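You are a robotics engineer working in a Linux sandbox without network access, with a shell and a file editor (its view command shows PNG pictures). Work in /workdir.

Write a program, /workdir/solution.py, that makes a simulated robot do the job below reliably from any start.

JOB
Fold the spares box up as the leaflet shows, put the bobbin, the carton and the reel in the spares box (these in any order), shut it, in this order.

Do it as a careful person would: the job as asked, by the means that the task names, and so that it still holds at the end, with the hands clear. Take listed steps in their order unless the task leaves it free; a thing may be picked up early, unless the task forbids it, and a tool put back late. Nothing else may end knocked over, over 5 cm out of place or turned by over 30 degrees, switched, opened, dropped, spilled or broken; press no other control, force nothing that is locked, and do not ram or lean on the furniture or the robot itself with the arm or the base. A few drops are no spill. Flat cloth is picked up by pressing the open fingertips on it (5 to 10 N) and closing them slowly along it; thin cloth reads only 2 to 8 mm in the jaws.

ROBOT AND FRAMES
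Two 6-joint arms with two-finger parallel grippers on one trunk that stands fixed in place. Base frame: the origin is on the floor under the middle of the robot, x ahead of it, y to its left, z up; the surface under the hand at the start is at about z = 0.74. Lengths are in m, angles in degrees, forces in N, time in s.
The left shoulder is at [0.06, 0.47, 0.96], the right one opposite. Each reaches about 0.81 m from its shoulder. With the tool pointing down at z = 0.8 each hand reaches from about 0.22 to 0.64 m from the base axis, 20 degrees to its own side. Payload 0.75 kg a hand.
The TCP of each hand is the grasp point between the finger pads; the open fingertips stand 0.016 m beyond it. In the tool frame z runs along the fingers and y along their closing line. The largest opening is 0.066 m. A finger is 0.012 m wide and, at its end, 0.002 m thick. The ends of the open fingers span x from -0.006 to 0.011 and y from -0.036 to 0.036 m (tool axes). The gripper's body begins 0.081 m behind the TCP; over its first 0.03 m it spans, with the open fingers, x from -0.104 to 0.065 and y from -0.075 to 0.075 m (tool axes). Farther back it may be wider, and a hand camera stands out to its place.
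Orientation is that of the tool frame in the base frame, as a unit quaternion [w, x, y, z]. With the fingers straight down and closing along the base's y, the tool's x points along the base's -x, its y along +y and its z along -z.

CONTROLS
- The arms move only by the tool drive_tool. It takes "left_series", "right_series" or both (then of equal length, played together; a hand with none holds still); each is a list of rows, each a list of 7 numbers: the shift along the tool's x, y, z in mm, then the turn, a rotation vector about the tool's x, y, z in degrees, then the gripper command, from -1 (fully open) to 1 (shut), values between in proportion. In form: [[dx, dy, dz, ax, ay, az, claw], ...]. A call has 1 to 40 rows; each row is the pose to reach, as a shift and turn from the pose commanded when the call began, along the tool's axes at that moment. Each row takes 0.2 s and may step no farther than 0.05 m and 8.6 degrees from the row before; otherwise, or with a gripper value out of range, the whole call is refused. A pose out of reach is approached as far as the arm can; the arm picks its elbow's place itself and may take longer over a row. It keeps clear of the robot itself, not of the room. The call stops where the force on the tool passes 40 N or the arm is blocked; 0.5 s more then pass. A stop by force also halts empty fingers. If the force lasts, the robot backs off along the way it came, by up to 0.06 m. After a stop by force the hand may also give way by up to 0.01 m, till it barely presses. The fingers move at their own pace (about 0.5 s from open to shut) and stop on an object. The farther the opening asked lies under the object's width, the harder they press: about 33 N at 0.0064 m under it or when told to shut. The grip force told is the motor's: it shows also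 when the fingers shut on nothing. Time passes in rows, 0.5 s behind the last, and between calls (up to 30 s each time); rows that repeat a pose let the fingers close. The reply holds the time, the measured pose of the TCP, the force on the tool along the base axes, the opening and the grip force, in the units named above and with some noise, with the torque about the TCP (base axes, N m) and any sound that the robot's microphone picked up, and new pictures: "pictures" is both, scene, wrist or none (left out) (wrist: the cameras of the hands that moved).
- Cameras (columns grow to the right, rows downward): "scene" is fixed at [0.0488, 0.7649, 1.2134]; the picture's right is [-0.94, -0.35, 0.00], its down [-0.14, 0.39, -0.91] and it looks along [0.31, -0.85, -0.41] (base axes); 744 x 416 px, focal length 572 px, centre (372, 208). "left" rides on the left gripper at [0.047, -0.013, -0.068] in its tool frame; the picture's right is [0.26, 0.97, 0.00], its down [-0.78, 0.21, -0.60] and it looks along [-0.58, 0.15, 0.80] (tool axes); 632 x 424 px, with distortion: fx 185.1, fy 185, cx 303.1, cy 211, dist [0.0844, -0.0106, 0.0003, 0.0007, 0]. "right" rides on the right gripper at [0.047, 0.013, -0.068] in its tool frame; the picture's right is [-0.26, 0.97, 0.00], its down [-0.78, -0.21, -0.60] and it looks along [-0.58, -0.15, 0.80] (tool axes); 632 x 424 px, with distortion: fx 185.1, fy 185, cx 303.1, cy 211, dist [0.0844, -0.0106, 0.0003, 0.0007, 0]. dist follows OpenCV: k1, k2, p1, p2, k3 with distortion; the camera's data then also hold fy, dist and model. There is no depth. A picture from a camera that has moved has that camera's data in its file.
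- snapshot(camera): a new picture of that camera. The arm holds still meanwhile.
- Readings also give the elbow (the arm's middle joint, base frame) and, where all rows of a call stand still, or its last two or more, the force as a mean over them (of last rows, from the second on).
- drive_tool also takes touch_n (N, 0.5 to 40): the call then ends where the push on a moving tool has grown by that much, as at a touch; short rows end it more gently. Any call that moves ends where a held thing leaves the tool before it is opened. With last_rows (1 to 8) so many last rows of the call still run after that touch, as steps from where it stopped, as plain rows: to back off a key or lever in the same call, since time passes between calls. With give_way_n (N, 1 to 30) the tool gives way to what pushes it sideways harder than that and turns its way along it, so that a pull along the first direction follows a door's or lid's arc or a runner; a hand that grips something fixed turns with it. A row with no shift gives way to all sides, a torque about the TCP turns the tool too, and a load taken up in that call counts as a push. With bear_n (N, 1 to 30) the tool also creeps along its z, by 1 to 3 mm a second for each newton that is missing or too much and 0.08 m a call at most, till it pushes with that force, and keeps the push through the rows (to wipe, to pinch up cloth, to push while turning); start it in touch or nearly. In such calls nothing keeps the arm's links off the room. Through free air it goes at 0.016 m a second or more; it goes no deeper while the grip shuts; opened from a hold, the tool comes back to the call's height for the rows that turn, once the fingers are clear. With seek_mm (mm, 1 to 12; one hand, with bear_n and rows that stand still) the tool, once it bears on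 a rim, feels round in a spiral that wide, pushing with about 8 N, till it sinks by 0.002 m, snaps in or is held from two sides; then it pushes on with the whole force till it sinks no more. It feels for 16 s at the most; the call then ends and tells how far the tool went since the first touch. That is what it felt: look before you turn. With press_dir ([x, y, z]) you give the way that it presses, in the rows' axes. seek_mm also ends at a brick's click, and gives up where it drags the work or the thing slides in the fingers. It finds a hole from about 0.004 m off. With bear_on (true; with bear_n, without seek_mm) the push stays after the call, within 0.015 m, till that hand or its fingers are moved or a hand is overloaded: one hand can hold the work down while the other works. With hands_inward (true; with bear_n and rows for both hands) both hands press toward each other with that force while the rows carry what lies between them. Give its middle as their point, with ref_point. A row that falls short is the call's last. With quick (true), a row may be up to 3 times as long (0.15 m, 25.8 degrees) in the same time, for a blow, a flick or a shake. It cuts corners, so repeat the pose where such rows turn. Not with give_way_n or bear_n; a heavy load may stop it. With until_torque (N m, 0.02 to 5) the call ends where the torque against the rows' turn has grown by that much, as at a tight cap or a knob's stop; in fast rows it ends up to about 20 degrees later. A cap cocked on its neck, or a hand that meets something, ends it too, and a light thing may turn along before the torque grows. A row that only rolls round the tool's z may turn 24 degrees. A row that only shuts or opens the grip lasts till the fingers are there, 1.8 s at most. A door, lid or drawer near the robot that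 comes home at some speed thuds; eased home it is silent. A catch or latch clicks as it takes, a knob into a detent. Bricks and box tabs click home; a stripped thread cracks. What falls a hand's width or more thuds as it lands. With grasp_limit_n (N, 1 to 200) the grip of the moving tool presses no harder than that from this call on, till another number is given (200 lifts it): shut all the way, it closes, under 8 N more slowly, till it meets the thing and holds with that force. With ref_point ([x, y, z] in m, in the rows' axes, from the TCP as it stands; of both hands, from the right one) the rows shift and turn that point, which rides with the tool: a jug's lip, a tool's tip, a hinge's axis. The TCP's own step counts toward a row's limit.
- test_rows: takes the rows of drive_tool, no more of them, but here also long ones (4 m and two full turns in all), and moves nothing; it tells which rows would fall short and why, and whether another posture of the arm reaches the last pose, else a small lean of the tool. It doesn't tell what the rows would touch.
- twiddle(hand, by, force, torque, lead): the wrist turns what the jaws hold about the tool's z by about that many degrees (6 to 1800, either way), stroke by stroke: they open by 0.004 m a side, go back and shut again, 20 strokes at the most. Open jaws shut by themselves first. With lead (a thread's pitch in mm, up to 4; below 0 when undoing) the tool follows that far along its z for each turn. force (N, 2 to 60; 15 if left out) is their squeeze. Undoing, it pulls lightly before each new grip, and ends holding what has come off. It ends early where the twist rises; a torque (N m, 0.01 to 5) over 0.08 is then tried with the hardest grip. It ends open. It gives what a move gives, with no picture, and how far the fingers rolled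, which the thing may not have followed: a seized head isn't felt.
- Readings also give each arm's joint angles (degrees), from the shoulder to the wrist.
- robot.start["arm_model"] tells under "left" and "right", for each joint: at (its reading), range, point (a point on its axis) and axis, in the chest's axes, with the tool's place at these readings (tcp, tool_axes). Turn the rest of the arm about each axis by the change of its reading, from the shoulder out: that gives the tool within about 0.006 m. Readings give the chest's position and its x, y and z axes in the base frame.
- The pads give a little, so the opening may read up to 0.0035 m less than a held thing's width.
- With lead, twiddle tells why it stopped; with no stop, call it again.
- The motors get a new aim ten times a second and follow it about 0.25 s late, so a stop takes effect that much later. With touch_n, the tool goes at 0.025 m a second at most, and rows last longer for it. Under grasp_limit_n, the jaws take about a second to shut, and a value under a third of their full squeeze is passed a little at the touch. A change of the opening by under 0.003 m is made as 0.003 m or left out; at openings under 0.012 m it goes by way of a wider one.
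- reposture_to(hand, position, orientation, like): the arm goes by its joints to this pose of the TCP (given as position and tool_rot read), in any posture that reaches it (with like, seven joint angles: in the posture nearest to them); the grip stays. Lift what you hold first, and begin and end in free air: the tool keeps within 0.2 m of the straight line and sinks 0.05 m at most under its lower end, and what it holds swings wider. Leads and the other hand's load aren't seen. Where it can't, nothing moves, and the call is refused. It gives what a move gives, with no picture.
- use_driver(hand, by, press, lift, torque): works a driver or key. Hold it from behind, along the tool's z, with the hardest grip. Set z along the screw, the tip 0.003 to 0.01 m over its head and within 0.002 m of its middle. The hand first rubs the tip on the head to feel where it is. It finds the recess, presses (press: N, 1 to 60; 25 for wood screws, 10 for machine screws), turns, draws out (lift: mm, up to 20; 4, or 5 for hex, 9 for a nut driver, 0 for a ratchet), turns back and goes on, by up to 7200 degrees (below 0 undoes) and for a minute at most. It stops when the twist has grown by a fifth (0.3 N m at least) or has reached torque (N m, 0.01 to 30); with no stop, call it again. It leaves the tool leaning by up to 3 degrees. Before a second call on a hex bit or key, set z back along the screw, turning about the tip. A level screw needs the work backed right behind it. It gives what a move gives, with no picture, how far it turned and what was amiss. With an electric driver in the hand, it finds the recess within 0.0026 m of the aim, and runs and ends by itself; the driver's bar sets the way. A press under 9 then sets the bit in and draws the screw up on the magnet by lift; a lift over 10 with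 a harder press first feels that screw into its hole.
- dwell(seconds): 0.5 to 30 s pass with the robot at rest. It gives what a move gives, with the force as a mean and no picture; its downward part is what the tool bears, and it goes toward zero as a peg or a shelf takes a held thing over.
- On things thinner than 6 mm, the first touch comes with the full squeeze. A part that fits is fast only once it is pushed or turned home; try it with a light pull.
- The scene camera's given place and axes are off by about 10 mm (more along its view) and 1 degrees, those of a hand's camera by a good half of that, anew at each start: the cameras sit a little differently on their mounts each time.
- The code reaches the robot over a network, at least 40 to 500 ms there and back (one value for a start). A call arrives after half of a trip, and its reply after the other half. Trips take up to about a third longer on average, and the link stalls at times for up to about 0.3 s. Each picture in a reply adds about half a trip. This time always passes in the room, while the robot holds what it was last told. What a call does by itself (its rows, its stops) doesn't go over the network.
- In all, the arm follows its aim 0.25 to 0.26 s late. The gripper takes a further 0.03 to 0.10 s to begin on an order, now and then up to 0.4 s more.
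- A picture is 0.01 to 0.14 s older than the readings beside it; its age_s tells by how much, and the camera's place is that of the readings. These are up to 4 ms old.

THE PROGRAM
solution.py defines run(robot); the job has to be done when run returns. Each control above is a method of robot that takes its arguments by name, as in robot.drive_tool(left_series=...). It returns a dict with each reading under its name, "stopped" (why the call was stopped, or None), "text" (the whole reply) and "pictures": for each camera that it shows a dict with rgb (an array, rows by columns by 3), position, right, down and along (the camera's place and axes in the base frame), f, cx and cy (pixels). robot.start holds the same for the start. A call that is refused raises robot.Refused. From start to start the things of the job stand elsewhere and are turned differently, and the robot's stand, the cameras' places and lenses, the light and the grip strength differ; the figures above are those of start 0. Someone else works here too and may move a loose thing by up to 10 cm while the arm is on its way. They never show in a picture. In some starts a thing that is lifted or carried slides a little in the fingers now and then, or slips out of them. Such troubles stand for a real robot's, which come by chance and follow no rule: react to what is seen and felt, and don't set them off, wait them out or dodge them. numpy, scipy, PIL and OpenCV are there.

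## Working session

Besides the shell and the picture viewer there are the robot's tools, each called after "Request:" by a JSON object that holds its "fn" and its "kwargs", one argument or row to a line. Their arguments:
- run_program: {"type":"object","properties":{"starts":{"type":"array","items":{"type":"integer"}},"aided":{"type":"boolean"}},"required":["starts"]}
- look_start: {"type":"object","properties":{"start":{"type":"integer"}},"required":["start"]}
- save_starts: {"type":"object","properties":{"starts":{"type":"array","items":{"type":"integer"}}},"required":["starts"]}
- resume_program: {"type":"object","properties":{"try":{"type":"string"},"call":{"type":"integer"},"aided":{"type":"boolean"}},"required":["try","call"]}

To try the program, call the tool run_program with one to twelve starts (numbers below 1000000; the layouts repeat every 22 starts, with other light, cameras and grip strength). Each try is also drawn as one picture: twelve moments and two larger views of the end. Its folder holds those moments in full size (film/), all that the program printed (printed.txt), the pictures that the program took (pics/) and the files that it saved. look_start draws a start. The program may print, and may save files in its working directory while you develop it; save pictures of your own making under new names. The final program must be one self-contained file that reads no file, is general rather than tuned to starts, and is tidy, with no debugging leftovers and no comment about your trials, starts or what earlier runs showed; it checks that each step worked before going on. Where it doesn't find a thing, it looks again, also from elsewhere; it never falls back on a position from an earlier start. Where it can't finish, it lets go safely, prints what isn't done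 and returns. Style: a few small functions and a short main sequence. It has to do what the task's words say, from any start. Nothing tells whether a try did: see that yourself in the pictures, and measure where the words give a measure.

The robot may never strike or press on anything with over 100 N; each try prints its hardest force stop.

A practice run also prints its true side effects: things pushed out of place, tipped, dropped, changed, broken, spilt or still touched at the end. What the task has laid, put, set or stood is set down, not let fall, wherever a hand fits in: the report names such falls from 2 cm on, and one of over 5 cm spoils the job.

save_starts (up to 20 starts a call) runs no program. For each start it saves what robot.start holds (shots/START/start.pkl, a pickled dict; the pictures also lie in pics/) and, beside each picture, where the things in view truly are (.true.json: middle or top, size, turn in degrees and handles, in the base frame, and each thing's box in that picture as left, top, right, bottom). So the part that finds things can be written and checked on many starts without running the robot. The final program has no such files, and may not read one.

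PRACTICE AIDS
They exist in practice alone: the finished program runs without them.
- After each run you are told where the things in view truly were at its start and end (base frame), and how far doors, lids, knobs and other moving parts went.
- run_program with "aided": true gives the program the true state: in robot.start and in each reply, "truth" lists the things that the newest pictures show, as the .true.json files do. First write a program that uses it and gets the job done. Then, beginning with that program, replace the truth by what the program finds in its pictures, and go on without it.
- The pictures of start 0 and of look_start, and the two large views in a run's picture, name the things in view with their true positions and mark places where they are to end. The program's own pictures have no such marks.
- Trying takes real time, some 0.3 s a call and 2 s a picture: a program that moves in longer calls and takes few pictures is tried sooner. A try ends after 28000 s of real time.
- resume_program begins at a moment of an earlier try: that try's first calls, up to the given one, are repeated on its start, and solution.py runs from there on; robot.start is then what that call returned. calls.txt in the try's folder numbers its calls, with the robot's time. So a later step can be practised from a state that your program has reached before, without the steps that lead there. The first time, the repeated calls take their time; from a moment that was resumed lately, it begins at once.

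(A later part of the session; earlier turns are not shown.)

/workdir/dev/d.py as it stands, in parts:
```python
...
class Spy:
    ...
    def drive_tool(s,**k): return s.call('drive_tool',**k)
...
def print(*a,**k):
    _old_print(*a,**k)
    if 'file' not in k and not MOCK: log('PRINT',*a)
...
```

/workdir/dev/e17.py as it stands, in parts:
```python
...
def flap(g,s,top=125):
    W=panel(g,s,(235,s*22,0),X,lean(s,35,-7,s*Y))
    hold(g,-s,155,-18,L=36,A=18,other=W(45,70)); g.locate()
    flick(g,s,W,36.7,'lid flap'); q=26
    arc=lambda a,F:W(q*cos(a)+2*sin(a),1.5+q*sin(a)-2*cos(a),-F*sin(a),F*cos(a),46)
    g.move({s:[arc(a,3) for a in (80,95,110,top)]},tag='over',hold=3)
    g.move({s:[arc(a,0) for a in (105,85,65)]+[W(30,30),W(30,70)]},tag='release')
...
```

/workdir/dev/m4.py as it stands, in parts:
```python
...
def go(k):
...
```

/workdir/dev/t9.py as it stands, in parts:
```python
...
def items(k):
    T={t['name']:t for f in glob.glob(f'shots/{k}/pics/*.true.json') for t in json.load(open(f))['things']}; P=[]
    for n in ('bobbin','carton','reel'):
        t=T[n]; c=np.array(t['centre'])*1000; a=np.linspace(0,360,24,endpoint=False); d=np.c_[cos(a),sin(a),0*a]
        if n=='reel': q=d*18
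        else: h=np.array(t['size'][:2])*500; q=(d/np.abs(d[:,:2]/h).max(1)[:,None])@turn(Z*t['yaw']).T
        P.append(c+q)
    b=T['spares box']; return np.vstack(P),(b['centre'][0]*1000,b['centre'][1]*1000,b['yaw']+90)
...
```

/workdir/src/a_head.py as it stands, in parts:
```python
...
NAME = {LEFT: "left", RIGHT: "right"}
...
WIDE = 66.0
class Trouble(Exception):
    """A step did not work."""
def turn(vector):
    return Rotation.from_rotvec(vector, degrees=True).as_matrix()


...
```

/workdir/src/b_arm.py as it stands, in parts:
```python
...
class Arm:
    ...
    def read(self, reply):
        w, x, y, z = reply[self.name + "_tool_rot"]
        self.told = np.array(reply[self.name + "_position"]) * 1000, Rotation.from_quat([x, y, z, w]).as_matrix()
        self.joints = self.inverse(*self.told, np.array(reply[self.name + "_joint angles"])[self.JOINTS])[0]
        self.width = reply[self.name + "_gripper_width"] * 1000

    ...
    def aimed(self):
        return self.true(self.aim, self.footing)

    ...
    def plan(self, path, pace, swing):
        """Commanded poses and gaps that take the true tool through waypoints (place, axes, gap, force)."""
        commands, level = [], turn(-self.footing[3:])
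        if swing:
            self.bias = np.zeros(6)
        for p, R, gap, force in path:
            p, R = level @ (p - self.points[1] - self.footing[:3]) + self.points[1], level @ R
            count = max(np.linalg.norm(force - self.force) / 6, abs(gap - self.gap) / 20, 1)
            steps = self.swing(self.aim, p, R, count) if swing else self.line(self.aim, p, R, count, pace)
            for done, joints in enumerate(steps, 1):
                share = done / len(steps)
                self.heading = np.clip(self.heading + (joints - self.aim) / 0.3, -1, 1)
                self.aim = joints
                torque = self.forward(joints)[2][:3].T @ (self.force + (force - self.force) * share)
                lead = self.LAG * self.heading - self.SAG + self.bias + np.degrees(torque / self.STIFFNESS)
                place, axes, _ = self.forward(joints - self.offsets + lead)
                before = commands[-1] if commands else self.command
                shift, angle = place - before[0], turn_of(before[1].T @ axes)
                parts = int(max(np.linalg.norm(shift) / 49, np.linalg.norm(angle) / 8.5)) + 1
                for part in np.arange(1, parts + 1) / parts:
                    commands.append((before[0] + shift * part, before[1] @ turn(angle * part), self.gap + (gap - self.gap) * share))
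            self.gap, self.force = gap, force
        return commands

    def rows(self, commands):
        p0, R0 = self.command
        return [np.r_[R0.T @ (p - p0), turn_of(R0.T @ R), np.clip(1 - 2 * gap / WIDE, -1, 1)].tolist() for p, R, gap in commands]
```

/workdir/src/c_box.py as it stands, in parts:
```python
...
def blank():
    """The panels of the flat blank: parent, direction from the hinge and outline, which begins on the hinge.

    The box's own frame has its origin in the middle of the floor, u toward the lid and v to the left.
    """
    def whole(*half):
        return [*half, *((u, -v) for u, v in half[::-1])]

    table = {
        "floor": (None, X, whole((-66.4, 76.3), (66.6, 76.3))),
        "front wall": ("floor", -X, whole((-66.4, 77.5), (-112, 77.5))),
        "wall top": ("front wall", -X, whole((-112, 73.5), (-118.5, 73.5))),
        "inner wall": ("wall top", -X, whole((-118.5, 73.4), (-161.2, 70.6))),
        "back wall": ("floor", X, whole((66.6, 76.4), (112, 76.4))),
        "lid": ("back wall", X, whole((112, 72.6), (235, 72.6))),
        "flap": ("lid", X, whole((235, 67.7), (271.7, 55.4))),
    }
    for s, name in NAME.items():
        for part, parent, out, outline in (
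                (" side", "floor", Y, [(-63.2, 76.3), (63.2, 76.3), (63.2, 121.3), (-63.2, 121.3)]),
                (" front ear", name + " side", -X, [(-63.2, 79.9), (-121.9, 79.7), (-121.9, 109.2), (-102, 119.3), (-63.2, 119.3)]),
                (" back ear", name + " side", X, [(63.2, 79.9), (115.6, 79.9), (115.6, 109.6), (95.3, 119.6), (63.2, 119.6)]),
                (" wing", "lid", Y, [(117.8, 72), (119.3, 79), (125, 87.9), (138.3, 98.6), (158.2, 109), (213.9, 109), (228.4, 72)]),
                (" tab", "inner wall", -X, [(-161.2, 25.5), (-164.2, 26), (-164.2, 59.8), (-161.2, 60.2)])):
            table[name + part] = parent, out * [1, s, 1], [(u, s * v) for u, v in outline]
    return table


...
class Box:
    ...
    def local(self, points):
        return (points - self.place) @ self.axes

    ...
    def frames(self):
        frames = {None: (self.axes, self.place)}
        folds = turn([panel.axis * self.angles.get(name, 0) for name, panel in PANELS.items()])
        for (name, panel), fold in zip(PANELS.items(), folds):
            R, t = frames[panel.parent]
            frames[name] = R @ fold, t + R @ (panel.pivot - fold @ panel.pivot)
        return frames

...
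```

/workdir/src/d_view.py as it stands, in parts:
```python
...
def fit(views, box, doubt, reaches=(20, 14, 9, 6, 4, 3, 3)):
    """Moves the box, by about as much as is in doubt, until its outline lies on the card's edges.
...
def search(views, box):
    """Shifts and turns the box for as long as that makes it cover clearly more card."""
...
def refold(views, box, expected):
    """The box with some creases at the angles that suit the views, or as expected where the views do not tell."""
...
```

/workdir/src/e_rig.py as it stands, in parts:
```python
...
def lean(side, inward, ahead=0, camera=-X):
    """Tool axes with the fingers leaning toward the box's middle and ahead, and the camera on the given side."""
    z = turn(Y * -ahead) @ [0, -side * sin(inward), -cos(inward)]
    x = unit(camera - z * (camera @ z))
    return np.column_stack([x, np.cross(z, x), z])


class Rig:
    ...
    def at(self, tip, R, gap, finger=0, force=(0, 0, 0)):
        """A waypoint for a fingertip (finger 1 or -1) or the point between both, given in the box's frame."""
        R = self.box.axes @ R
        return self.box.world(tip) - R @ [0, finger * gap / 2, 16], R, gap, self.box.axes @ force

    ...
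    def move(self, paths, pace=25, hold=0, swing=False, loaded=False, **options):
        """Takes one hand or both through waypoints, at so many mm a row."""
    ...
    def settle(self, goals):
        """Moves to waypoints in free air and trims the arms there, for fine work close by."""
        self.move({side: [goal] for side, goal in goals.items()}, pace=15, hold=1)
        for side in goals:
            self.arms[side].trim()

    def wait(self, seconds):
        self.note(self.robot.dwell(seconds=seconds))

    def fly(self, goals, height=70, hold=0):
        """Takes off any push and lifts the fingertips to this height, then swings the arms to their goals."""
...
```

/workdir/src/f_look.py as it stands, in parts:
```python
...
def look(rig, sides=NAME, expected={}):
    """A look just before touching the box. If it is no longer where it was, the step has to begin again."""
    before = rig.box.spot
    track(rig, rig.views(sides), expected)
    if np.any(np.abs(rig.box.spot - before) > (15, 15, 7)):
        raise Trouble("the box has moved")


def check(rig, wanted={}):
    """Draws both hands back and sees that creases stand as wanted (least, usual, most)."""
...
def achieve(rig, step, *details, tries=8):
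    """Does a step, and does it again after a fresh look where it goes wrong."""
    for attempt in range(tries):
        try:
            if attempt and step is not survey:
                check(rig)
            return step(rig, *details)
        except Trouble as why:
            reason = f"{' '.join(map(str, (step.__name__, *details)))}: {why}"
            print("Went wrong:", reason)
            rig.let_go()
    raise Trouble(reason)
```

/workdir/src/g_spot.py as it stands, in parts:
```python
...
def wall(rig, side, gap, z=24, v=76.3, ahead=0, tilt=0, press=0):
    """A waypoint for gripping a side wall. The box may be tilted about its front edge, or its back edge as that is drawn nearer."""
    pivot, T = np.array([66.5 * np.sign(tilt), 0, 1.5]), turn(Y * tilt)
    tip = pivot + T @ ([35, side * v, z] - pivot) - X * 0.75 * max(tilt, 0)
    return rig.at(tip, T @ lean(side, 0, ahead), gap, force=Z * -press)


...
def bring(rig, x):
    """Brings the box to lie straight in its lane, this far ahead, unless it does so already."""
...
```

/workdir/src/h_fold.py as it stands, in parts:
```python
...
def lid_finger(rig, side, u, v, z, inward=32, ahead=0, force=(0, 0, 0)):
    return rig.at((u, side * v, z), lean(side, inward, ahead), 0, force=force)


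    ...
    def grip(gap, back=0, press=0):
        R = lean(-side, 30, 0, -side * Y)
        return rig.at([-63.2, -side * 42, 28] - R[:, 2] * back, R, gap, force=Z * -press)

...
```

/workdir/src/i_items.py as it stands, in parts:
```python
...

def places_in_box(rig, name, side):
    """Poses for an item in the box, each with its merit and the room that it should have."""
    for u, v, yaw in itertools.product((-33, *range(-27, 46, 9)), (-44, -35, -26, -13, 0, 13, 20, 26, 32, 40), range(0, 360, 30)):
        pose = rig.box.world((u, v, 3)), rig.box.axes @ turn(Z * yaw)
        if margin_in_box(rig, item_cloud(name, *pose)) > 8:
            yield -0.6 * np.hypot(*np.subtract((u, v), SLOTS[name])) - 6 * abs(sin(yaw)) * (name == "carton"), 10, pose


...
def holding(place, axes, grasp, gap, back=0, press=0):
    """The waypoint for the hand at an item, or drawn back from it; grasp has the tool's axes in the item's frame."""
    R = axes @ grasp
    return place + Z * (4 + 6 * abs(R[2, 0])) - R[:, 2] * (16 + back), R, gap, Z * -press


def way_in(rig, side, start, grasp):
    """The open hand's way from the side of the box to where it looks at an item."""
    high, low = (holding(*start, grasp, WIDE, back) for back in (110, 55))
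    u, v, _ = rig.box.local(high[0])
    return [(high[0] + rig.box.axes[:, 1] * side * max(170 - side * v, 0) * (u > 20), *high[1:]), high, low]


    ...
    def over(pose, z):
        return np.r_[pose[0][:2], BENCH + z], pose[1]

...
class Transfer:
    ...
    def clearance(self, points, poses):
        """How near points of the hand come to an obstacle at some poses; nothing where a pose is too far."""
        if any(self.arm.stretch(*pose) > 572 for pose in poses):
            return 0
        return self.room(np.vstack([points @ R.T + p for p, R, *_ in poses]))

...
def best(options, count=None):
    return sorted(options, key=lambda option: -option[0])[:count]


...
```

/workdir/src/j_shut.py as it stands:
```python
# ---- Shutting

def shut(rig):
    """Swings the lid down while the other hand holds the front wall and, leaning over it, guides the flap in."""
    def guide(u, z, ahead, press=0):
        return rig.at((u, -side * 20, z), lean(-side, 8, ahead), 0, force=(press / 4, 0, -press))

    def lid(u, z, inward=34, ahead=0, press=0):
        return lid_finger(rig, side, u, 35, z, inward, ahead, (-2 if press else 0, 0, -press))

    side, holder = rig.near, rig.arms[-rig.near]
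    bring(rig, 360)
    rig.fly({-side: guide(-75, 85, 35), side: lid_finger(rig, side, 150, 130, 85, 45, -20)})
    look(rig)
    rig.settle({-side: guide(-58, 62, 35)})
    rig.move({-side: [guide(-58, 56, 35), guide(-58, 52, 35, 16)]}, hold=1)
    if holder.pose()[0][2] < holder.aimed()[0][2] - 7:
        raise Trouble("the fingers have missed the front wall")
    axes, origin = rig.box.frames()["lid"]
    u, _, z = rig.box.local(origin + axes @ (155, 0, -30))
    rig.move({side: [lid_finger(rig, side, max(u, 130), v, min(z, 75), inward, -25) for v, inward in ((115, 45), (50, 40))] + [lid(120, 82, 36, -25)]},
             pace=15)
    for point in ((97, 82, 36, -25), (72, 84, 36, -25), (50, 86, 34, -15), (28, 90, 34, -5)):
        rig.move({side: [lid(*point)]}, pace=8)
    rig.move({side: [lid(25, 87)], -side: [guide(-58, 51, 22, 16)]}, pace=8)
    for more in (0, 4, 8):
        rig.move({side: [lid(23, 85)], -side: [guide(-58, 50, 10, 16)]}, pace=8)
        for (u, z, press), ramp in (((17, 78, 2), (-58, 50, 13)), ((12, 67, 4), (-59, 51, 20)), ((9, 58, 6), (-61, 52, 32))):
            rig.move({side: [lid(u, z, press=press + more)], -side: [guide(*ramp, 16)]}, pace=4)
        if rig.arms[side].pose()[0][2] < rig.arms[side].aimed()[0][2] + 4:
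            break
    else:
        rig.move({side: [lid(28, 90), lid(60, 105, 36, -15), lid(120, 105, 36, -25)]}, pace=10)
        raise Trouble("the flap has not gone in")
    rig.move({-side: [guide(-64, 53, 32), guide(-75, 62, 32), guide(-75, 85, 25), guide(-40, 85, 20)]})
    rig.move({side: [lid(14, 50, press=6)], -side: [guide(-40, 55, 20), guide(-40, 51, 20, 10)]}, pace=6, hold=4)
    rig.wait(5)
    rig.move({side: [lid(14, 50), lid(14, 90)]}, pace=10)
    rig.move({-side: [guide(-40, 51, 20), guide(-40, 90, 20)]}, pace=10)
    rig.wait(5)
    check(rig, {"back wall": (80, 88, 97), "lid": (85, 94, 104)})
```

```bash
cd /workdir; grep -a -h -o "w[0-9.]* .*held thing.*" runs/0[4-6]*/log.txt | sed 's/.*\(row [0-9]*.*\)/\1/' | sort | uniq -c | sort -rn | head -n 5; grep -a -h "held thing" runs/0[4-6]*/log.txt | head -n 3 | cut -c1-300; awk 'length>126 {print FILENAME":"FNR": "$0}' src/*.py
```

```text
     24 row 4 (left hand): the held thing left the tool; the commanded pose is now the measured one
      9 row 3 (right hand): the held thing left the tool; the commanded pose is now the measured one
      9 row 3 (left hand): the held thing left the tool; the commanded pose is now the measured one
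      7 row 4 (right hand): the held thing left the tool; the commanded pose is now the measured one
      3 row 2 (left hand): the held thing left the tool; the commanded pose is now the measured one
270 t451 roll_front<fold_front l:e[0 0 0]F[1 -2 0]w11.4 box[5 0 0] IW=101 WT=78 stopped in row 2 (left hand): the held thing left the tool; the commanded pose is now the measured one
42 t72 transfer<set_aside l:e[3 1 14]F[-1 0 3]w0.0 bobbin=(524,207,749,-1,0) stopped in row 1 (left hand): the held thing left the tool; the commanded pose is now the measured one
PRINT Went wrong: set_aside bobbin: stopped in row 1 (left hand): the held thing left the tool; the commanded pose is now the measured one
src/b_arm.py:143:                     commands.append((before[0] + shift * part, before[1] @ turn(angle * part), self.gap + (gap - self.gap) * share))
src/b_arm.py:149:         return [np.r_[R0.T @ (p - p0), turn_of(R0.T @ R), np.clip(1 - 2 * gap / WIDE, -1, 1)].tolist() for p, R, gap in commands]
src/c_box.py:23:                 (" front ear", name + " side", -X, [(-63.2, 79.9), (-121.9, 79.7), (-121.9, 109.2), (-102, 119.3), (-63.2, 119.3)]),
src/c_box.py:25:                 (" wing", "lid", Y, [(117.8, 72), (119.3, 79), (125, 87.9), (138.3, 98.6), (158.2, 109), (213.9, 109), (228.4, 72)]),
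src/d_view.py:226:     agree = [view for (view, _, _), miss in zip(sights, solution.fun[:6 * len(sights)].reshape(-1, 6)) if np.abs(miss).max() < 4]
src/d_z_things.py:45:     votes, others = (sum(view.plan(image, 12) * view.steep(MAP) for view, image in zip(views, images)) for images in (masks, plains))
src/d_z_things.py:52:         masks = [np.maximum(mask, 0.7 * cv2.dilate(mask, np.ones((13, 13))) * (view.colour.max(2) < -0.6)) for view, mask in zip(views, masks)]
src/d_z_things.py:61:         cloud = (places[:, None, None] + np.einsum("aij,pj->api", turn(yaws[:, None] * Z), points)).reshape(-1, len(points), 3)
src/e_rig.py:33:             reply = self.robot.drive_tool(**{arm.name + "_series": arm.rows(poses) for arm, poses in commands.items()}, **options)
src/f_look.py:43:             other, support, _ = fit(views, refold(views, search(views, guess), expected), doubt, (36, 28, 20, 14, 9, 6, 4, 3, 3))
src/g_spot.py:43:     """A waypoint for gripping a side wall. The box may be tilted about its front edge, or its back edge as that is drawn nearer."""
src/g_spot.py:53:     rig.move({s: [wall(rig, s, 44, 60, v, ahead), wall(rig, s, 44, 24, v, ahead), wall(rig, s, 0, ahead=ahead)] for s in NAME}, hold=1)
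src/g_spot.py:67:     rig.move({s: [wall(rig, s, 0, ahead=ahead, tilt=tilt) for tilt in tilts[-2::-1]] + [wall(rig, s, 0, 22, ahead=ahead)] for s in NAME})
src/g_spot.py:71:     rig.move({s: [wall(rig, s, gap, z, v, ahead) for gap, z, v in ((0, 24, 76.3), (32, 24, 78), (32, 72, 80))] for s in sides})
src/h_fold.py:70:         return rig.at([end * 63.2, side * (76.3 + out), z] + 45 * along, np.column_stack([x_axis, np.cross(z_axis, x_axis), z_axis]), gap)
src/h_fold.py:238:     rig.move({-side: [grip(36, 40), grip(36), grip(0), grip(0, 0, 4)], side: [lid_finger(rig, side, 165, 100, 22, 45)]}, hold=1)
src/i_items.py:4: LOOKOUTS = ((40, 200, 170, 10, 0), (130, 170, 170, 20, 28), (-30, 130, 170, 25, -15), (20, 280, 170, -10, 10), (170, 150, 190, 35, 30))
src/i_items.py:13:     return np.vstack([fingers] + [list(itertools.product(*(np.linspace(a, b, (b - a) // 18 + 2) for a, b in body))) for body in bodies])
src/i_items.py:39:     for u, v, yaw in itertools.product((-33, *range(-27, 46, 9)), (-44, -35, -26, -13, 0, 13, 20, 26, 32, 40), range(0, 360, 30)):
src/i_items.py:75:     return ([over(start, 32), over(goal, 32)], [over(start, 32), over(wide, 32), over(close, 32), over(close, 61), over(goal, 61)],
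src/i_items.py:88:             plans = [(merit + more, grasp, width, goal) for merit, grasp, width in grasps for more, goal in self.goals(spots, grasp, width)]
src/i_items.py:118:             spots = best((merit + 0.5 * min(room, ample), pose) for merit, ample, pose in places(self.rig, self.name, self.side)
src/i_items.py:125:             room = swing < 150 and self.clearance(self.hands[width], [holding(place + Z * z, axes, grasp, 0) for z in (0, 45, 95)])
src/i_items.py:130:         path = way_in(self.rig, self.side, self.start, self.grasp) + [holding(*pose, self.grasp, 0) for pose in (self.start, *route, self.goal)]
src/i_items.py:143:         return all(self.clearance(points, [self.arm.forward(each) for each in np.vstack(part)]) > least for points, part, least in stages)
src/i_items.py:189:     for part in (route[:1], route[1:], [holding(place + Z * 10, axes, grasp, 0)], [holding(place - Z, axes, grasp, 0, press=3)]):
src/j_shut.py:21:     rig.move({side: [lid_finger(rig, side, max(u, 130), v, min(z, 75), inward, -25) for v, inward in ((115, 45), (50, 40))] + [lid(120, 82, 36, -25)]},
```

```bash
cd /workdir; cp -r src src_old5; python3 - <<'E'
def sub(f,a,b):
    s=open('src/'+f).read(); assert s.count(a)==1,(f,a,s.count(a)); open('src/'+f,'w').write(s.replace(a,b))
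sub('b_arm.py','''                for part in np.arange(1, parts + 1) / parts:
                    commands.append((before[0] + shift * part, before[1] @ turn(angle * part), self.gap + (gap - self.gap) * share))
''','''                commands += [(before[0] + shift * part, before[1] @ turn(angle * part), self.gap + (gap - self.gap) * share)
                             for part in np.arange(1, parts + 1) / parts]
''')
sub('b_arm.py','''np.clip(1 - 2 * gap / WIDE, -1, 1)].tolist() for p''','''np.clip(1 - 2 * gap / WIDE, -1, 1)].tolist()
                for p''')
s=open('src/c_box.py').read(); a=s.index('    for s, name in NAME.items():'); b=s.index('    return table')
s=s[:a]+'''    pairs = (
        ("side", "floor", Y, [(-63.2, 76.3), (63.2, 76.3), (63.2, 121.3), (-63.2, 121.3)]),
        ("front ear", "{} side", -X, [(-63.2, 79.9), (-121.9, 79.7), (-121.9, 109.2), (-102, 119.3), (-63.2, 119.3)]),
        ("back ear", "{} side", X, [(63.2, 79.9), (115.6, 79.9), (115.6, 109.6), (95.3, 119.6), (63.2, 119.6)]),
        ("wing", "lid", Y, [(117.8, 72), (119.3, 79), (125, 87.9), (138.3, 98.6), (158.2, 109), (213.9, 109), (228.4, 72)]),
        ("tab", "inner wall", -X, [(-161.2, 25.5), (-164.2, 26), (-164.2, 59.8), (-161.2, 60.2)]),
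    )
    for (side, name), (part, parent, out, outline) in itertools.product(NAME.items(), pairs):
        table[f"{name} {part}"] = parent.format(name), out * [1, side, 1], [(u, side * v) for u, v in outline]
'''+s[b:]
open('src/c_box.py','w').write(s)
sub('d_view.py','''    agree = [view for (view, _, _), miss in zip(sights, solution.fun[:6 * len(sights)].reshape(-1, 6)) if np.abs(miss).max() < 4]
''','''    worst = np.abs(solution.fun[:6 * len(sights)]).reshape(-1, 6).max(1)
    agree = [view for (view, _, _), miss in zip(sights, worst) if miss < 4]
''')
sub('d_z_things.py','''for view, image in zip(views, images)) for images in (masks, plains))''','''for view, image in zip(views, images))
                     for images in (masks, plains))''')
sub('d_z_things.py','''(view.colour.max(2) < -0.6)) for view, mask in zip(views, masks)]''','''(view.colour.max(2) < -0.6))
                 for view, mask in zip(views, masks)]''')
sub('d_z_things.py','''        cloud = (places[:, None, None] + np.einsum("aij,pj->api", turn(yaws[:, None] * Z), points)).reshape(-1, len(points), 3)
''','''        turned = np.einsum("aij,pj->api", turn(yaws[:, None] * Z), points)
        cloud = (places[:, None, None] + turned).reshape(-1, len(points), 3)
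''')
sub('e_rig.py','''        try:
            reply = self.robot.drive_tool(**{arm.name + "_series": arm.rows(poses) for arm, poses in commands.items()}, **options)
''','''        series = {arm.name + "_series": arm.rows(poses) for arm, poses in commands.items()}
        try:
            reply = self.robot.drive_tool(**series, **options)
''')
sub('f_look.py','''            other, support, _ = fit(views, refold(views, search(views, guess), expected), doubt, (36, 28, 20, 14, 9, 6, 4, 3, 3))
''','''            guess = refold(views, search(views, guess), expected)
            other, support, _ = fit(views, guess, doubt, (36, 28, 20, 14, 9, 6, 4, 3, 3))
''')
sub('g_spot.py','''    """A waypoint for gripping a side wall. The box may be tilted about its front edge, or its back edge as that is drawn nearer."""''',
'''    """A waypoint for gripping a side wall. The box may be tilted about its front edge or its back edge."""''')
sub('g_spot.py','''    rig.move({s: [wall(rig, s, 44, 60, v, ahead), wall(rig, s, 44, 24, v, ahead), wall(rig, s, 0, ahead=ahead)] for s in NAME}, hold=1)
''','''    way = (44, 60, v), (44, 24, v), (0, 24, 76.3)
    rig.move({s: [wall(rig, s, *point, ahead) for point in way] for s in NAME}, hold=1)
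''')
sub('g_spot.py','''    rig.move({s: [wall(rig, s, 0, ahead=ahead, tilt=tilt) for tilt in tilts[-2::-1]] + [wall(rig, s, 0, 22, ahead=ahead)] for s in NAME})
''','''    way = [(24, tilt) for tilt in tilts[-2::-1]] + [(22, 0)]
    rig.move({s: [wall(rig, s, 0, z, ahead=ahead, tilt=tilt) for z, tilt in way] for s in NAME})
''')
sub('g_spot.py','''    rig.move({s: [wall(rig, s, gap, z, v, ahead) for gap, z, v in ((0, 24, 76.3), (32, 24, 78), (32, 72, 80))] for s in sides})
''','''    way = (0, 24, 76.3), (32, 24, 78), (32, 72, 80)
    rig.move({s: [wall(rig, s, *point, ahead) for point in way] for s in sides})
''')
sub('h_fold.py','''        return rig.at([end * 63.2, side * (76.3 + out), z] + 45 * along, np.column_stack([x_axis, np.cross(z_axis, x_axis), z_axis]), gap)
''','''        R = np.column_stack([x_axis, np.cross(z_axis, x_axis), z_axis])
        return rig.at([end * 63.2, side * (76.3 + out), z] + 45 * along, R, gap)
''')
sub('h_fold.py','''grip(0), grip(0, 0, 4)], side: [lid_finger''','''grip(0), grip(0, 0, 4)],
              side: [lid_finger''')
sub('i_items.py','''(-30, 130, 170, 25, -15), (20, 280''','''(-30, 130, 170, 25, -15),
            (20, 280''')
sub('i_items.py','''    return np.vstack([fingers] + [list(itertools.product(*(np.linspace(a, b, (b - a) // 18 + 2) for a, b in body))) for body in bodies])
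''','''    grids = [list(itertools.product(*(np.linspace(a, b, (b - a) // 18 + 2) for a, b in body))) for body in bodies]
    return np.vstack([fingers, *grids])
''')
sub('i_items.py','''    for u, v, yaw in itertools.product((-33, *range(-27, 46, 9)), (-44, -35, -26, -13, 0, 13, 20, 26, 32, 40), range(0, 360, 30)):
''','''    along, across = (-33, *range(-27, 46, 9)), (-44, -35, -26, -13, 0, 13, 20, 26, 32, 40)
    for u, v, yaw in itertools.product(along, across, range(0, 360, 30)):
''')
sub('i_items.py','''def places_in_box(rig, name, side):''','''def places_in_box(rig, name, _side):''')
sub('i_items.py','''    return ([over(start, 32), over(goal, 32)], [over(start, 32), over(wide, 32), over(close, 32), over(close, 61), over(goal, 61)],
''','''    return ([over(start, 32), over(goal, 32)],
            [over(start, 32), over(wide, 32), over(close, 32), over(close, 61), over(goal, 61)],
''')
sub('i_items.py','''for merit, grasp, width in grasps for more, goal''','''for merit, grasp, width in grasps
                     for more, goal''')
sub('i_items.py','''            spots = best((merit + 0.5 * min(room, ample), pose) for merit, ample, pose in places(self.rig, self.name, self.side)
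''','''            spots = best((merit + 0.5 * min(room, ample), pose)
                         for merit, ample, pose in places(self.rig, self.name, self.side)
''')
sub('i_items.py','''            room = swing < 150 and self.clearance(self.hands[width], [holding(place + Z * z, axes, grasp, 0) for z in (0, 45, 95)])
            if room > 1.5:
''','''            if swing >= 150:
                continue
            room = self.clearance(self.hands[width], [holding(place + Z * z, axes, grasp, 0) for z in (0, 45, 95)])
            if room > 1.5:
''')
sub('i_items.py','''        path = way_in(self.rig, self.side, self.start, self.grasp) + [holding(*pose, self.grasp, 0) for pose in (self.start, *route, self.goal)]
''','''        """Whether the arm can follow a route smoothly, with the hand and the item clear all the way."""
        path = way_in(self.rig, self.side, self.start, self.grasp)
        path += [holding(*pose, self.grasp, 0) for pose in (self.start, *route, self.goal)]
''')
sub('i_items.py','''> least for points, part, least in stages)''','''> least
                   for points, part, least in stages)''')
sub('i_items.py','''    for part in (route[:1], route[1:], [holding(place + Z * 10, axes, grasp, 0)], [holding(place - Z, axes, grasp, 0, press=3)]):
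''','''    near, down = holding(place + Z * 10, axes, grasp, 0), holding(place - Z, axes, grasp, 0, press=3)
    for part in (route[:1], route[1:], [near], [down]):
''')
open('src/j_shut.py','w').write('''# ---- Shutting

def guide(rig, u, z, ahead, press=0):
    """A waypoint for the fingers that hold the front wall down and, leaning over it, are a ramp for the flap."""
    return rig.at((u, -rig.near * 20, z), lean(-rig.near, 8, ahead), 0, force=(press / 4, 0, -press))


def on_lid(rig, u, z, inward=34, ahead=0, press=0):
    return lid_finger(rig, rig.near, u, 35, z, inward, ahead, (-2 if press else 0, 0, -press))


def hold_front(rig, side):
    holder = rig.arms[-side]
    rig.fly({-side: guide(rig, -75, 85, 35), side: lid_finger(rig, side, 150, 130, 85, 45, -20)})
    look(rig)
    rig.settle({-side: guide(rig, -58, 62, 35)})
    rig.move({-side: [guide(rig, -58, 56, 35), guide(rig, -58, 52, 35, 16)]}, hold=1)
    if holder.pose()[0][2] < holder.aimed()[0][2] - 7:
        raise Trouble("the fingers have missed the front wall")


def swing_lid(rig, side):
    """Reaches behind the lid and swings it over until its flap meets the guiding fingers."""
    axes, origin = rig.box.frames()["lid"]
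    u, _, z = rig.box.local(origin + axes @ (155, 0, -30))
    way = [lid_finger(rig, side, max(u, 130), v, min(z, 75), inward, -25) for v, inward in ((115, 45), (50, 40))]
    rig.move({side: way + [on_lid(rig, 120, 82, 36, -25)]}, pace=15)
    for point in ((97, 82, 36, -25), (72, 84, 36, -25), (50, 86, 34, -15), (28, 90, 34, -5)):
        rig.move({side: [on_lid(rig, *point)]}, pace=8)
    rig.move({side: [on_lid(rig, 25, 87)], -side: [guide(rig, -58, 51, 22, 16)]}, pace=8)


def tuck_flap(rig, side):
    """Pushes the lid down, harder each time, until the flap has slid in behind the front wall."""
    for more in (0, 4, 8):
        rig.move({side: [on_lid(rig, 23, 85)], -side: [guide(rig, -58, 50, 10, 16)]}, pace=8)
        for (u, z, press), ramp in (((17, 78, 2), (-58, 50, 13)), ((12, 67, 4), (-59, 51, 20)), ((9, 58, 6), (-61, 52, 32))):
            rig.move({side: [on_lid(rig, u, z, press=press + more)], -side: [guide(rig, *ramp, 16)]}, pace=4)
        if rig.arms[side].pose()[0][2] < rig.arms[side].aimed()[0][2] + 4:
            return
    rig.move({side: [on_lid(rig, *point) for point in ((28, 90), (60, 105, 36, -15), (120, 105, 36, -25))]}, pace=10)
    raise Trouble("the flap has not gone in")


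def press_lid(rig, side):
    """Moves the guiding fingers onto the lid, presses it home with both hands and lets go."""
    rig.move({-side: [guide(rig, *point) for point in ((-64, 53, 32), (-75, 62, 32), (-75, 85, 25), (-40, 85, 20))]})
    rig.move({side: [on_lid(rig, 14, 50, press=6)], -side: [guide(rig, -40, 55, 20), guide(rig, -40, 51, 20, 10)]}, pace=6, hold=4)
    rig.wait(5)
    rig.move({side: [on_lid(rig, 14, 50), on_lid(rig, 14, 90)]}, pace=10)
    rig.move({-side: [guide(rig, -40, 51, 20), guide(rig, -40, 90, 20)]}, pace=10)
    rig.wait(5)


def shut(rig):
    bring(rig, 360)
    for step in (hold_front, swing_lid, tuck_flap, press_lid):
        step(rig, rig.near)
    check(rig, {"back wall": (80, 88, 97), "lid": (85, 94, 104)})
''')
sub('j_shut.py','''    rig.move({side: [on_lid(rig, 14, 50, press=6)], -side: [guide(rig, -40, 55, 20), guide(rig, -40, 51, 20, 10)]}, pace=6, hold=4)''',
'''    rig.move({side: [on_lid(rig, 14, 50, press=6)],
              -side: [guide(rig, -40, 55, 20), guide(rig, -40, 51, 20, 10)]}, pace=6, hold=4)''')
E
awk 'length>126 {print FILENAME":"FNR": "$0}' src/*.py; cat dev/m4.py | head -n 50
```

```text
import sys,time; sys.path.insert(0,'/workdir/dev')
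from m2 import *
def go(k):
    ns,m,T=load(k); Box=ns['Box']; turn=ns['turn']; ints=ns['ints']; m.leaf=max(610,*(T[n]['centre'][0]*1000+50 for n in ns['SIZES']))
    m.items={n:(np.r_[np.array(T[n]['centre'][:2])*1000,740],turn([0,0,T[n]['yaw']*(n!='reel')])) for n in ns['SIZES']}
    ns['Rig'].views=lambda g,sides=0:[]; ns['search']=lambda *a:Box.lying(*m.pose); ns['calibrate']=lambda *a:(Box.lying(*m.pose),True)
    def track(g,v,e): g.box=g.box.folded({k:(a if a!=12 else 20 if k in g.box.angles else 0) for k,a in e.items()})
    E=185 if k%22 in(4,9,11,13,14,15,16,17) else 240 if k%22 in (2,18,19,20) else 288; MAP=ns['MAP']; ns['bench_map']=lambda v:np.maximum(np.minimum(E-MAP[...,1],MAP[...,0]-215),0)
    ns['track']=track; ns['find_item']=lambda v,n,d:m.items[n]
    st={}; oread=ns['Arm'].read; out=[]
    def read(a,r):
        oread(a,r); w=ns['where']()
        if a.width<.1:
            a.width=8 if 'raise_lid' in w else 2 if 'grip_walls' in w else st['w'] if 'transfer' in w else 0
            if 'transfer' in w: m.items[st['n']]=(st['p'].goal[0]*[1,1,0]+[0,0,740],st['p'].goal[1])
    ns['Arm'].read=read; TR=ns['Transfer']
    def Transfer(rig,name,side,places):
        t=time.time(); p=TR(rig,name,side,places); st.update(p=p,n=name,w=ns['SIZES'][name][int(abs(p.grasp[1,1])>.7)]-1)
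        g=p.goal[0] if p.goal[0][2]<741 else rig.box.local(p.goal[0])
        out.append(f"{name[:3]} w{st['w']+1} t{np.degrees(np.arcsin(p.grasp[2,0])):.0f}{'S'*int(abs(p.grasp[0,1]*p.grasp[1,1])>.1)} r{p.way}>({ints(g[:2])})"); return p
    ns['Transfer']=Transfer
    if len(sys.argv)>2: exec(sys.argv[2])
    ns['run'](m); print(k,ints(m.pose),round(m.t),' | '.join(out),flush=True)
for k in eval(sys.argv[1]): go(k)
```

```bash
cd /workdir; python3 - <<'E'
s=open('src/f_look.py').read(); a="        except Trouble as why:\n            reason"; assert a in s
open('src/f_look.py','w').write(s.replace(a,"        except (Trouble, ValueError) as why:\n            reason"))
E
cat > /tmp/hook.txt <<'E'
import hashlib
H=hashlib.md5(); od=m.drive_tool
def dt(od=od,H=H,m=m,np=np,**k):
    for n in sorted(k):
        H.update(repr((n,(np.round(np.array(k[n]),3)+0).tolist())).encode())
    m.h=H.hexdigest(); m.cnt=getattr(m,'cnt',0)+1; return od(**k)
m.drive_tool=dt
import atexit; atexit.register(lambda m=m: print('HASH',m.h,m.cnt))
E
./b dev/d.py; python3 dev/m4.py "[3,13]" "$(cat /tmp/hook.txt)" 2>&1 | tail -n 12 | cut -c1-200
mv src src_new; cp -r src_old5 src; ./b dev/d.py; python3 dev/m4.py "[3,13]" "$(cat /tmp/hook.txt)" 2>&1 | grep HASH; rm -r src; mv src_new src; ./b
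```

```text
The box is folded, filled and shut.
3 345 43 -18 695 car w52 t-12 r0>(400 240) | bob w36 t0 r0>(496 220) | car w30 t24 r1>(27 26) | bob w28 t0 r1>(-27 26) | ree w36 t0S r1>(0 -35)
291 swing_lid<shut [-1]  leaf=11
The box is folded, filled and shut.
13 355 -84 -6 687 car w30 t-12 r0>(328 144) | bob w28 t0 r0>(424 144) | car w30 t-24 r1>(27 26) | bob w28 t0 r1>(-27 26) | ree w36 t0S r1>(0 -35)
HASH f61832e76e7f2e6679eca0a115326c86 294
HASH ffdc3eebed5c4a9f2b9768e3ffa25b62 294
HASH f61832e76e7f2e6679eca0a115326c86 294
HASH ffdc3eebed5c4a9f2b9768e3ffa25b62 294
```

Request:
{"fn": "run_program", "kwargs": {
  "starts": [1000,1001,1002,1003,1004,1005,1006,1007,1008,1009,1010]
}}

```text
start 1000: the program ran to its end; ended at 621 s after 335 calls; force stops 0; side effects: none; picture: runs/066_start1000/film.png
truly, at the start (base frame, m): spares box middle [0.263, 0.095, 0.741], turned -66.0 degrees; bobbin middle [0.534, 0.268, 0.749], turned 47.0 degrees; spares box inside top [0.265, 0.096, 0.743], turned -66.0 degrees; carton middle [0.317, 0.305, 0.748], turned -167.0 degrees; reel middle [0.368, -0.123, 0.749], turned -18.0 degrees; spares box left lid wing middle [0.389, 0.247, 0.741], turned to 0.0 degrees (shut 90.0, open 0.0); spares box left back ear middle [0.305, 0.221, 0.741], turned to 0.0 degrees (shut 90.0, open 0.0); spares box right side middle [0.303, 0.004, 0.741], turned to -0.0 degrees (shut 90.0, open 0.0); spares box lid middle [0.422, 0.165, 0.741], turned to -0.0 degrees (shut 90.0, open 0.0); spares box right front ear middle [0.219, -0.032, 0.741], turned to -0.0 degrees (shut 90.0, open 0.0); spares box lid flap middle [0.495, 0.197, 0.741], turned to 0.0 degrees (shut 90.0, open 0.0); spares box right back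 ear middle [0.384, 0.04, 0.741], turned to 0.0 degrees (shut 90.0, open 0.0); spares box back wall middle [0.345, 0.131, 0.741], turned to -0.0 degrees (shut 90.0, open 0.0); spares box front wall middle [0.182, 0.059, 0.741], turned to -0.0 degrees (shut 90.0, open 0.0); spares box wall top middle [0.158, 0.049, 0.741], turned to -0.0 degrees (shut 90.0, open 0.0); spares box inner wall middle [0.135, 0.038, 0.741], turned to -0.0 degrees (shut 90.0, open 0.0)
truly, at the end (base frame, m): spares box inside top [0.366, 0.028, 0.743], turned -88.0 degrees; spares box right side middle [0.367, -0.049, 0.764], turned to 89.8 degrees (shut 90.0, open 0.0); spares box right lid wing middle [0.372, -0.041, 0.767], turned to 99.7 degrees (shut 90.0, open 0.0); spares box left side middle [0.361, 0.104, 0.764], turned to 90.0 degrees (shut 90.0, open 0.0); spares box left lid wing middle [0.366, 0.097, 0.767], turned to 99.1 degrees (shut 90.0, open 0.0); spares box lid middle [0.371, 0.028, 0.784], turned to 95.0 degrees (shut 90.0, open 0.0); spares box wall top middle [0.301, 0.025, 0.787], turned to 86.0 degrees (shut 90.0, open 0.0); spares box back wall middle [0.432, 0.031, 0.764], turned to 87.4 degrees (shut 90.0, open 0.0); spares box lid flap middle [0.309, 0.026, 0.763], turned to 84.6 degrees (shut 90.0, open 0.0); spares box inner wall middle [0.304, 0.025, 0.765], turned to 93.1 degrees (shut 90.0, open 0.0); spares box front wall middle [0.297, 0.025, 0.764], turned to 89.4 degrees (shut 90.0, open 0.0); box leaflet middle [0.727, 0.05, 0.873], turned -87.0 degrees
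truly, parts that move: spares box left lid wing turns from 90 (shut) to 0 (open) degrees: 0 at the start, 0 to 172 on the way, 99.1 at the end; spares box left back ear turns from 90 (shut) to 0 (open) degrees: 0 at the start, -5.4 to 152.1 on the way, 89.4 at the end; spares box right side turns from 90 (shut) to 0 (open) degrees: -0 at the start, -0.1 to 137.5 on the way, 89.8 at the end; spares box lid turns from 90 (shut) to 0 (open) degrees: -0 at the start, -0.5 to 95.7 on the way, 95 at the end; spares box right front ear turns from 90 (shut) to 0 (open) degrees: -0 at the start, -6.4 to 153.1 on the way, 89.6 at the end; spares box lid flap turns from 90 (shut) to 0 (open) degrees: 0 at the start, 0 to 134.7 on the way, 84.6 at the end; spares box right back ear turns from 90 (shut) to 0 (open) degrees: 0 at the start, -6.4 to 154.5 on the way, 89.4 at the end; spares box back wall turns from 90 (shut) to 0 (open) degrees: -0 at the start, -2 to 90.7 on the way, 87.4 at the end
The box is folded, filled and shut.

start 1001: the program ran to its end; ended at 677 s after 389 calls; force stops 0; side effects: none; picture: runs/066_start1001/film.png
truly, at the start (base frame, m): spares box middle [0.362, -0.086, 0.741], turned -106.0 degrees; bobbin middle [0.611, 0.12, 0.749], turned -8.0 degrees; spares box inside top [0.364, -0.086, 0.743], turned -106.0 degrees; carton middle [0.432, 0.134, 0.748], turned -72.0 degrees; reel middle [0.436, -0.312, 0.749], turned 69.0 degrees; spares box right side middle [0.335, -0.181, 0.741], turned to -0.0 degrees (shut 90.0, open 0.0); spares box right front ear middle [0.247, -0.156, 0.741], turned to -0.0 degrees (shut 90.0, open 0.0); spares box left front ear middle [0.301, 0.034, 0.741], turned to -0.0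 degrees (shut 90.0, open 0.0); spares box front wall middle [0.277, -0.061, 0.741], turned to -0.0 degrees (shut 90.0, open 0.0); spares box left side middle [0.39, 0.009, 0.741], turned to -0.0 degrees (shut 90.0, open 0.0); spares box wall top middle [0.252, -0.054, 0.741], turned to -0.0 degrees (shut 90.0, open 0.0); spares box right back ear middle [0.421, -0.205, 0.741], turned to 0.0 degrees (shut 90.0, open 0.0); spares box inner wall middle [0.227, -0.047, 0.741], turned to 0.0 degrees (shut 90.0, open 0.0); spares box back wall middle [0.448, -0.11, 0.741], turned to -0.0 degrees (shut 90.0, open 0.0); spares box left back ear middle [0.475, -0.015, 0.741], turned to 0.0 degrees (shut 90.0, open 0.0); spares box right lid wing middle [0.507, -0.219, 0.741], turned to 0.0 degrees (shut 90.0, open 0.0)
truly, at the end (base frame, m): spares box inside top [0.354, -0.039, 0.743], turned -91.0 degrees; spares box left side middle [0.354, 0.038, 0.764], turned to 89.8 degrees (shut 90.0, open 0.0); spares box left lid wing middle [0.359, 0.03, 0.767], turned to 99.4 degrees (shut 90.0, open 0.0); spares box right side middle [0.351, -0.116, 0.764], turned to 89.7 degrees (shut 90.0, open 0.0); spares box right lid wing middle [0.356, -0.108, 0.767], turned to 100.2 degrees (shut 90.0, open 0.0); spares box lid middle [0.36, -0.039, 0.783], turned to 95.6 degrees (shut 90.0, open 0.0); spares box wall top middle [0.289, -0.037, 0.787], turned to 86.3 degrees (shut 90.0, open 0.0); spares box back wall middle [0.42, -0.04, 0.764], turned to 87.5 degrees (shut 90.0, open 0.0); spares box lid flap middle [0.297, -0.038, 0.762], turned to 84.0 degrees (shut 90.0, open 0.0); spares box inner wall middle [0.293, -0.038, 0.765], turned to 92.7 degrees (shut 90.0, open 0.0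); spares box front wall middle [0.286, -0.037, 0.764], turned to 89.4 degrees (shut 90.0, open 0.0); box leaflet middle [0.774, -0.064, 0.873], turned -89.0 degrees
truly, parts that move: spares box right side turns from 90 (shut) to 0 (open) degrees: -0 at the start, -0 to 135.4 on the way, 89.7 at the end; spares box right front ear turns from 90 (shut) to 0 (open) degrees: -0 at the start, -2.1 to 153.6 on the way, 89.6 at the end; spares box left front ear turns from 90 (shut) to 0 (open) degrees: -0 at the start, -3 to 154 on the way, 89.6 at the end; spares box front wall turns from 90 (shut) to 0 (open) degrees: -0 at the start, -0 to 90.6 on the way, 89.4 at the end; spares box left side turns from 90 (shut) to 0 (open) degrees: -0 at the start, -0 to 135.9 on the way, 89.8 at the end; spares box wall top turns from 90 (shut) to 0 (open) degrees: -0 at the start, -0.1 to 98.3 on the way, 86.3 at the end; spares box right back ear turns from 90 (shut) to 0 (open) degrees: 0 at the start, -2.1 to 153.5 on the way, 89.4 at the end; spares box inner wall turns from 90 (shut) to 0 (open) degrees: 0 at the start, 0 to 100.4 on the way, 92.7 at the end
The box is folded, filled and shut.

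start 1002: the program ran to its end; ended at 793 s after 352 calls; force stops 0; side effects: none; picture: runs/066_start1002/film.png
truly, at the start (base frame, m): spares box middle [0.367, 0.123, 0.741], turned -84.0 degrees; bobbin middle [0.352, 0.305, 0.749], turned 37.0 degrees; spares box inside top [0.368, 0.123, 0.743], turned -84.0 degrees; carton middle [0.421, 0.305, 0.748], turned -142.0 degrees; reel middle [0.425, -0.117, 0.749], turned -97.0 degrees; spares box right side middle [0.376, 0.024, 0.741], turned to -0.0 degrees (shut 90.0, open 0.0); spares box right front ear middle [0.285, 0.015, 0.741], turned to -0.0 degrees (shut 90.0, open 0.0); spares box right back ear middle [0.465, 0.033, 0.741], turned to 0.0 degrees (shut 90.0, open 0.0); spares box front wall middle [0.278, 0.114, 0.741], turned to -0.0 degrees (shut 90.0, open 0.0); spares box wall top middle [0.252, 0.112, 0.741], turned to -0.0 degrees (shut 90.0, open 0.0); spares box inner wall middle [0.227, 0.109, 0.741], turned to -0.0 degrees (shut 90.0, open 0.0); spares box back wall middle [0.455, 0.132, 0.741], turned to -0.0 degrees (shut 90.0, open 0.0); spares box left side middle [0.357, 0.222, 0.741], turned to -0.0 degrees (shut 90.0, open 0.0); spares box right lid wing middle [0.55, 0.052, 0.741], turned to 0.0 degrees (shut 90.0, open 0.0); spares box left front ear middle [0.265, 0.212, 0.741], turned to -0.0 degrees (shut 90.0, open 0.0); spares box lid middle [0.539, 0.14, 0.741], turned to -0.0 degrees (shut 90.0, open 0.0)
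truly, at the end (base frame, m): spares box inside top [0.367, 0.033, 0.743], turned -87.0 degrees; spares box right side middle [0.369, -0.043, 0.764], turned to 90.2 degrees (shut 90.0, open 0.0); spares box left side middle [0.362, 0.11, 0.764], turned to 89.8 degrees (shut 90.0, open 0.0); spares box right lid wing middle [0.374, -0.035, 0.767], turned to 100.2 degrees (shut 90.0, open 0.0); spares box left lid wing middle [0.367, 0.102, 0.767], turned to 100.2 degrees (shut 90.0, open 0.0); spares box lid middle [0.372, 0.034, 0.783], turned to 95.6 degrees (shut 90.0, open 0.0); spares box wall top middle [0.302, 0.03, 0.787], turned to 87.8 degrees (shut 90.0, open 0.0); spares box back wall middle [0.433, 0.036, 0.764], turned to 87.5 degrees (shut 90.0, open 0.0); spares box lid flap middle [0.31, 0.031, 0.762], turned to 84.0 degrees (shut 90.0, open 0.0); spares box inner wall middle [0.306, 0.031, 0.765], turned to 91.3 degrees (shut 90.0, open 0.0); spares box front wall middle [0.299, 0.03, 0.764], turned to 89.4 degrees (shut 90.0, open 0.0)
truly, parts that move: spares box right side turns from 90 (shut) to 0 (open) degrees: -0 at the start, -0 to 134.7 on the way, 90.2 at the end; spares box right front ear turns from 90 (shut) to 0 (open) degrees: -0 at the start, -1.1 to 157.5 on the way, 89.6 at the end; spares box right back ear turns from 90 (shut) to 0 (open) degrees: 0 at the start, -1.1 to 156.2 on the way, 89.4 at the end; spares box front wall turns from 90 (shut) to 0 (open) degrees: -0 at the start, -0.1 to 90.8 on the way, 89.4 at the end; spares box wall top turns from 90 (shut) to 0 (open) degrees: -0 at the start, -0 to 98.1 on the way, 87.8 at the end; spares box inner wall turns from 90 (shut) to 0 (open) degrees: -0 at the start, -0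 to 100.5 on the way, 91.3 at the end; spares box back wall turns from 90 (shut) to 0 (open) degrees: -0 at the start, -2.1 to 90.7 on the way, 87.5 at the end; spares box left side turns from 90 (shut) to 0 (open) degrees: -0 at the start, -0 to 138.2 on the way, 89.8 at the end
The box is folded, filled and shut.

start 1003: the program ran to its end; ended at 748 s after 382 calls; force stops 0; side effects: none; picture: runs/066_start1003/film.png
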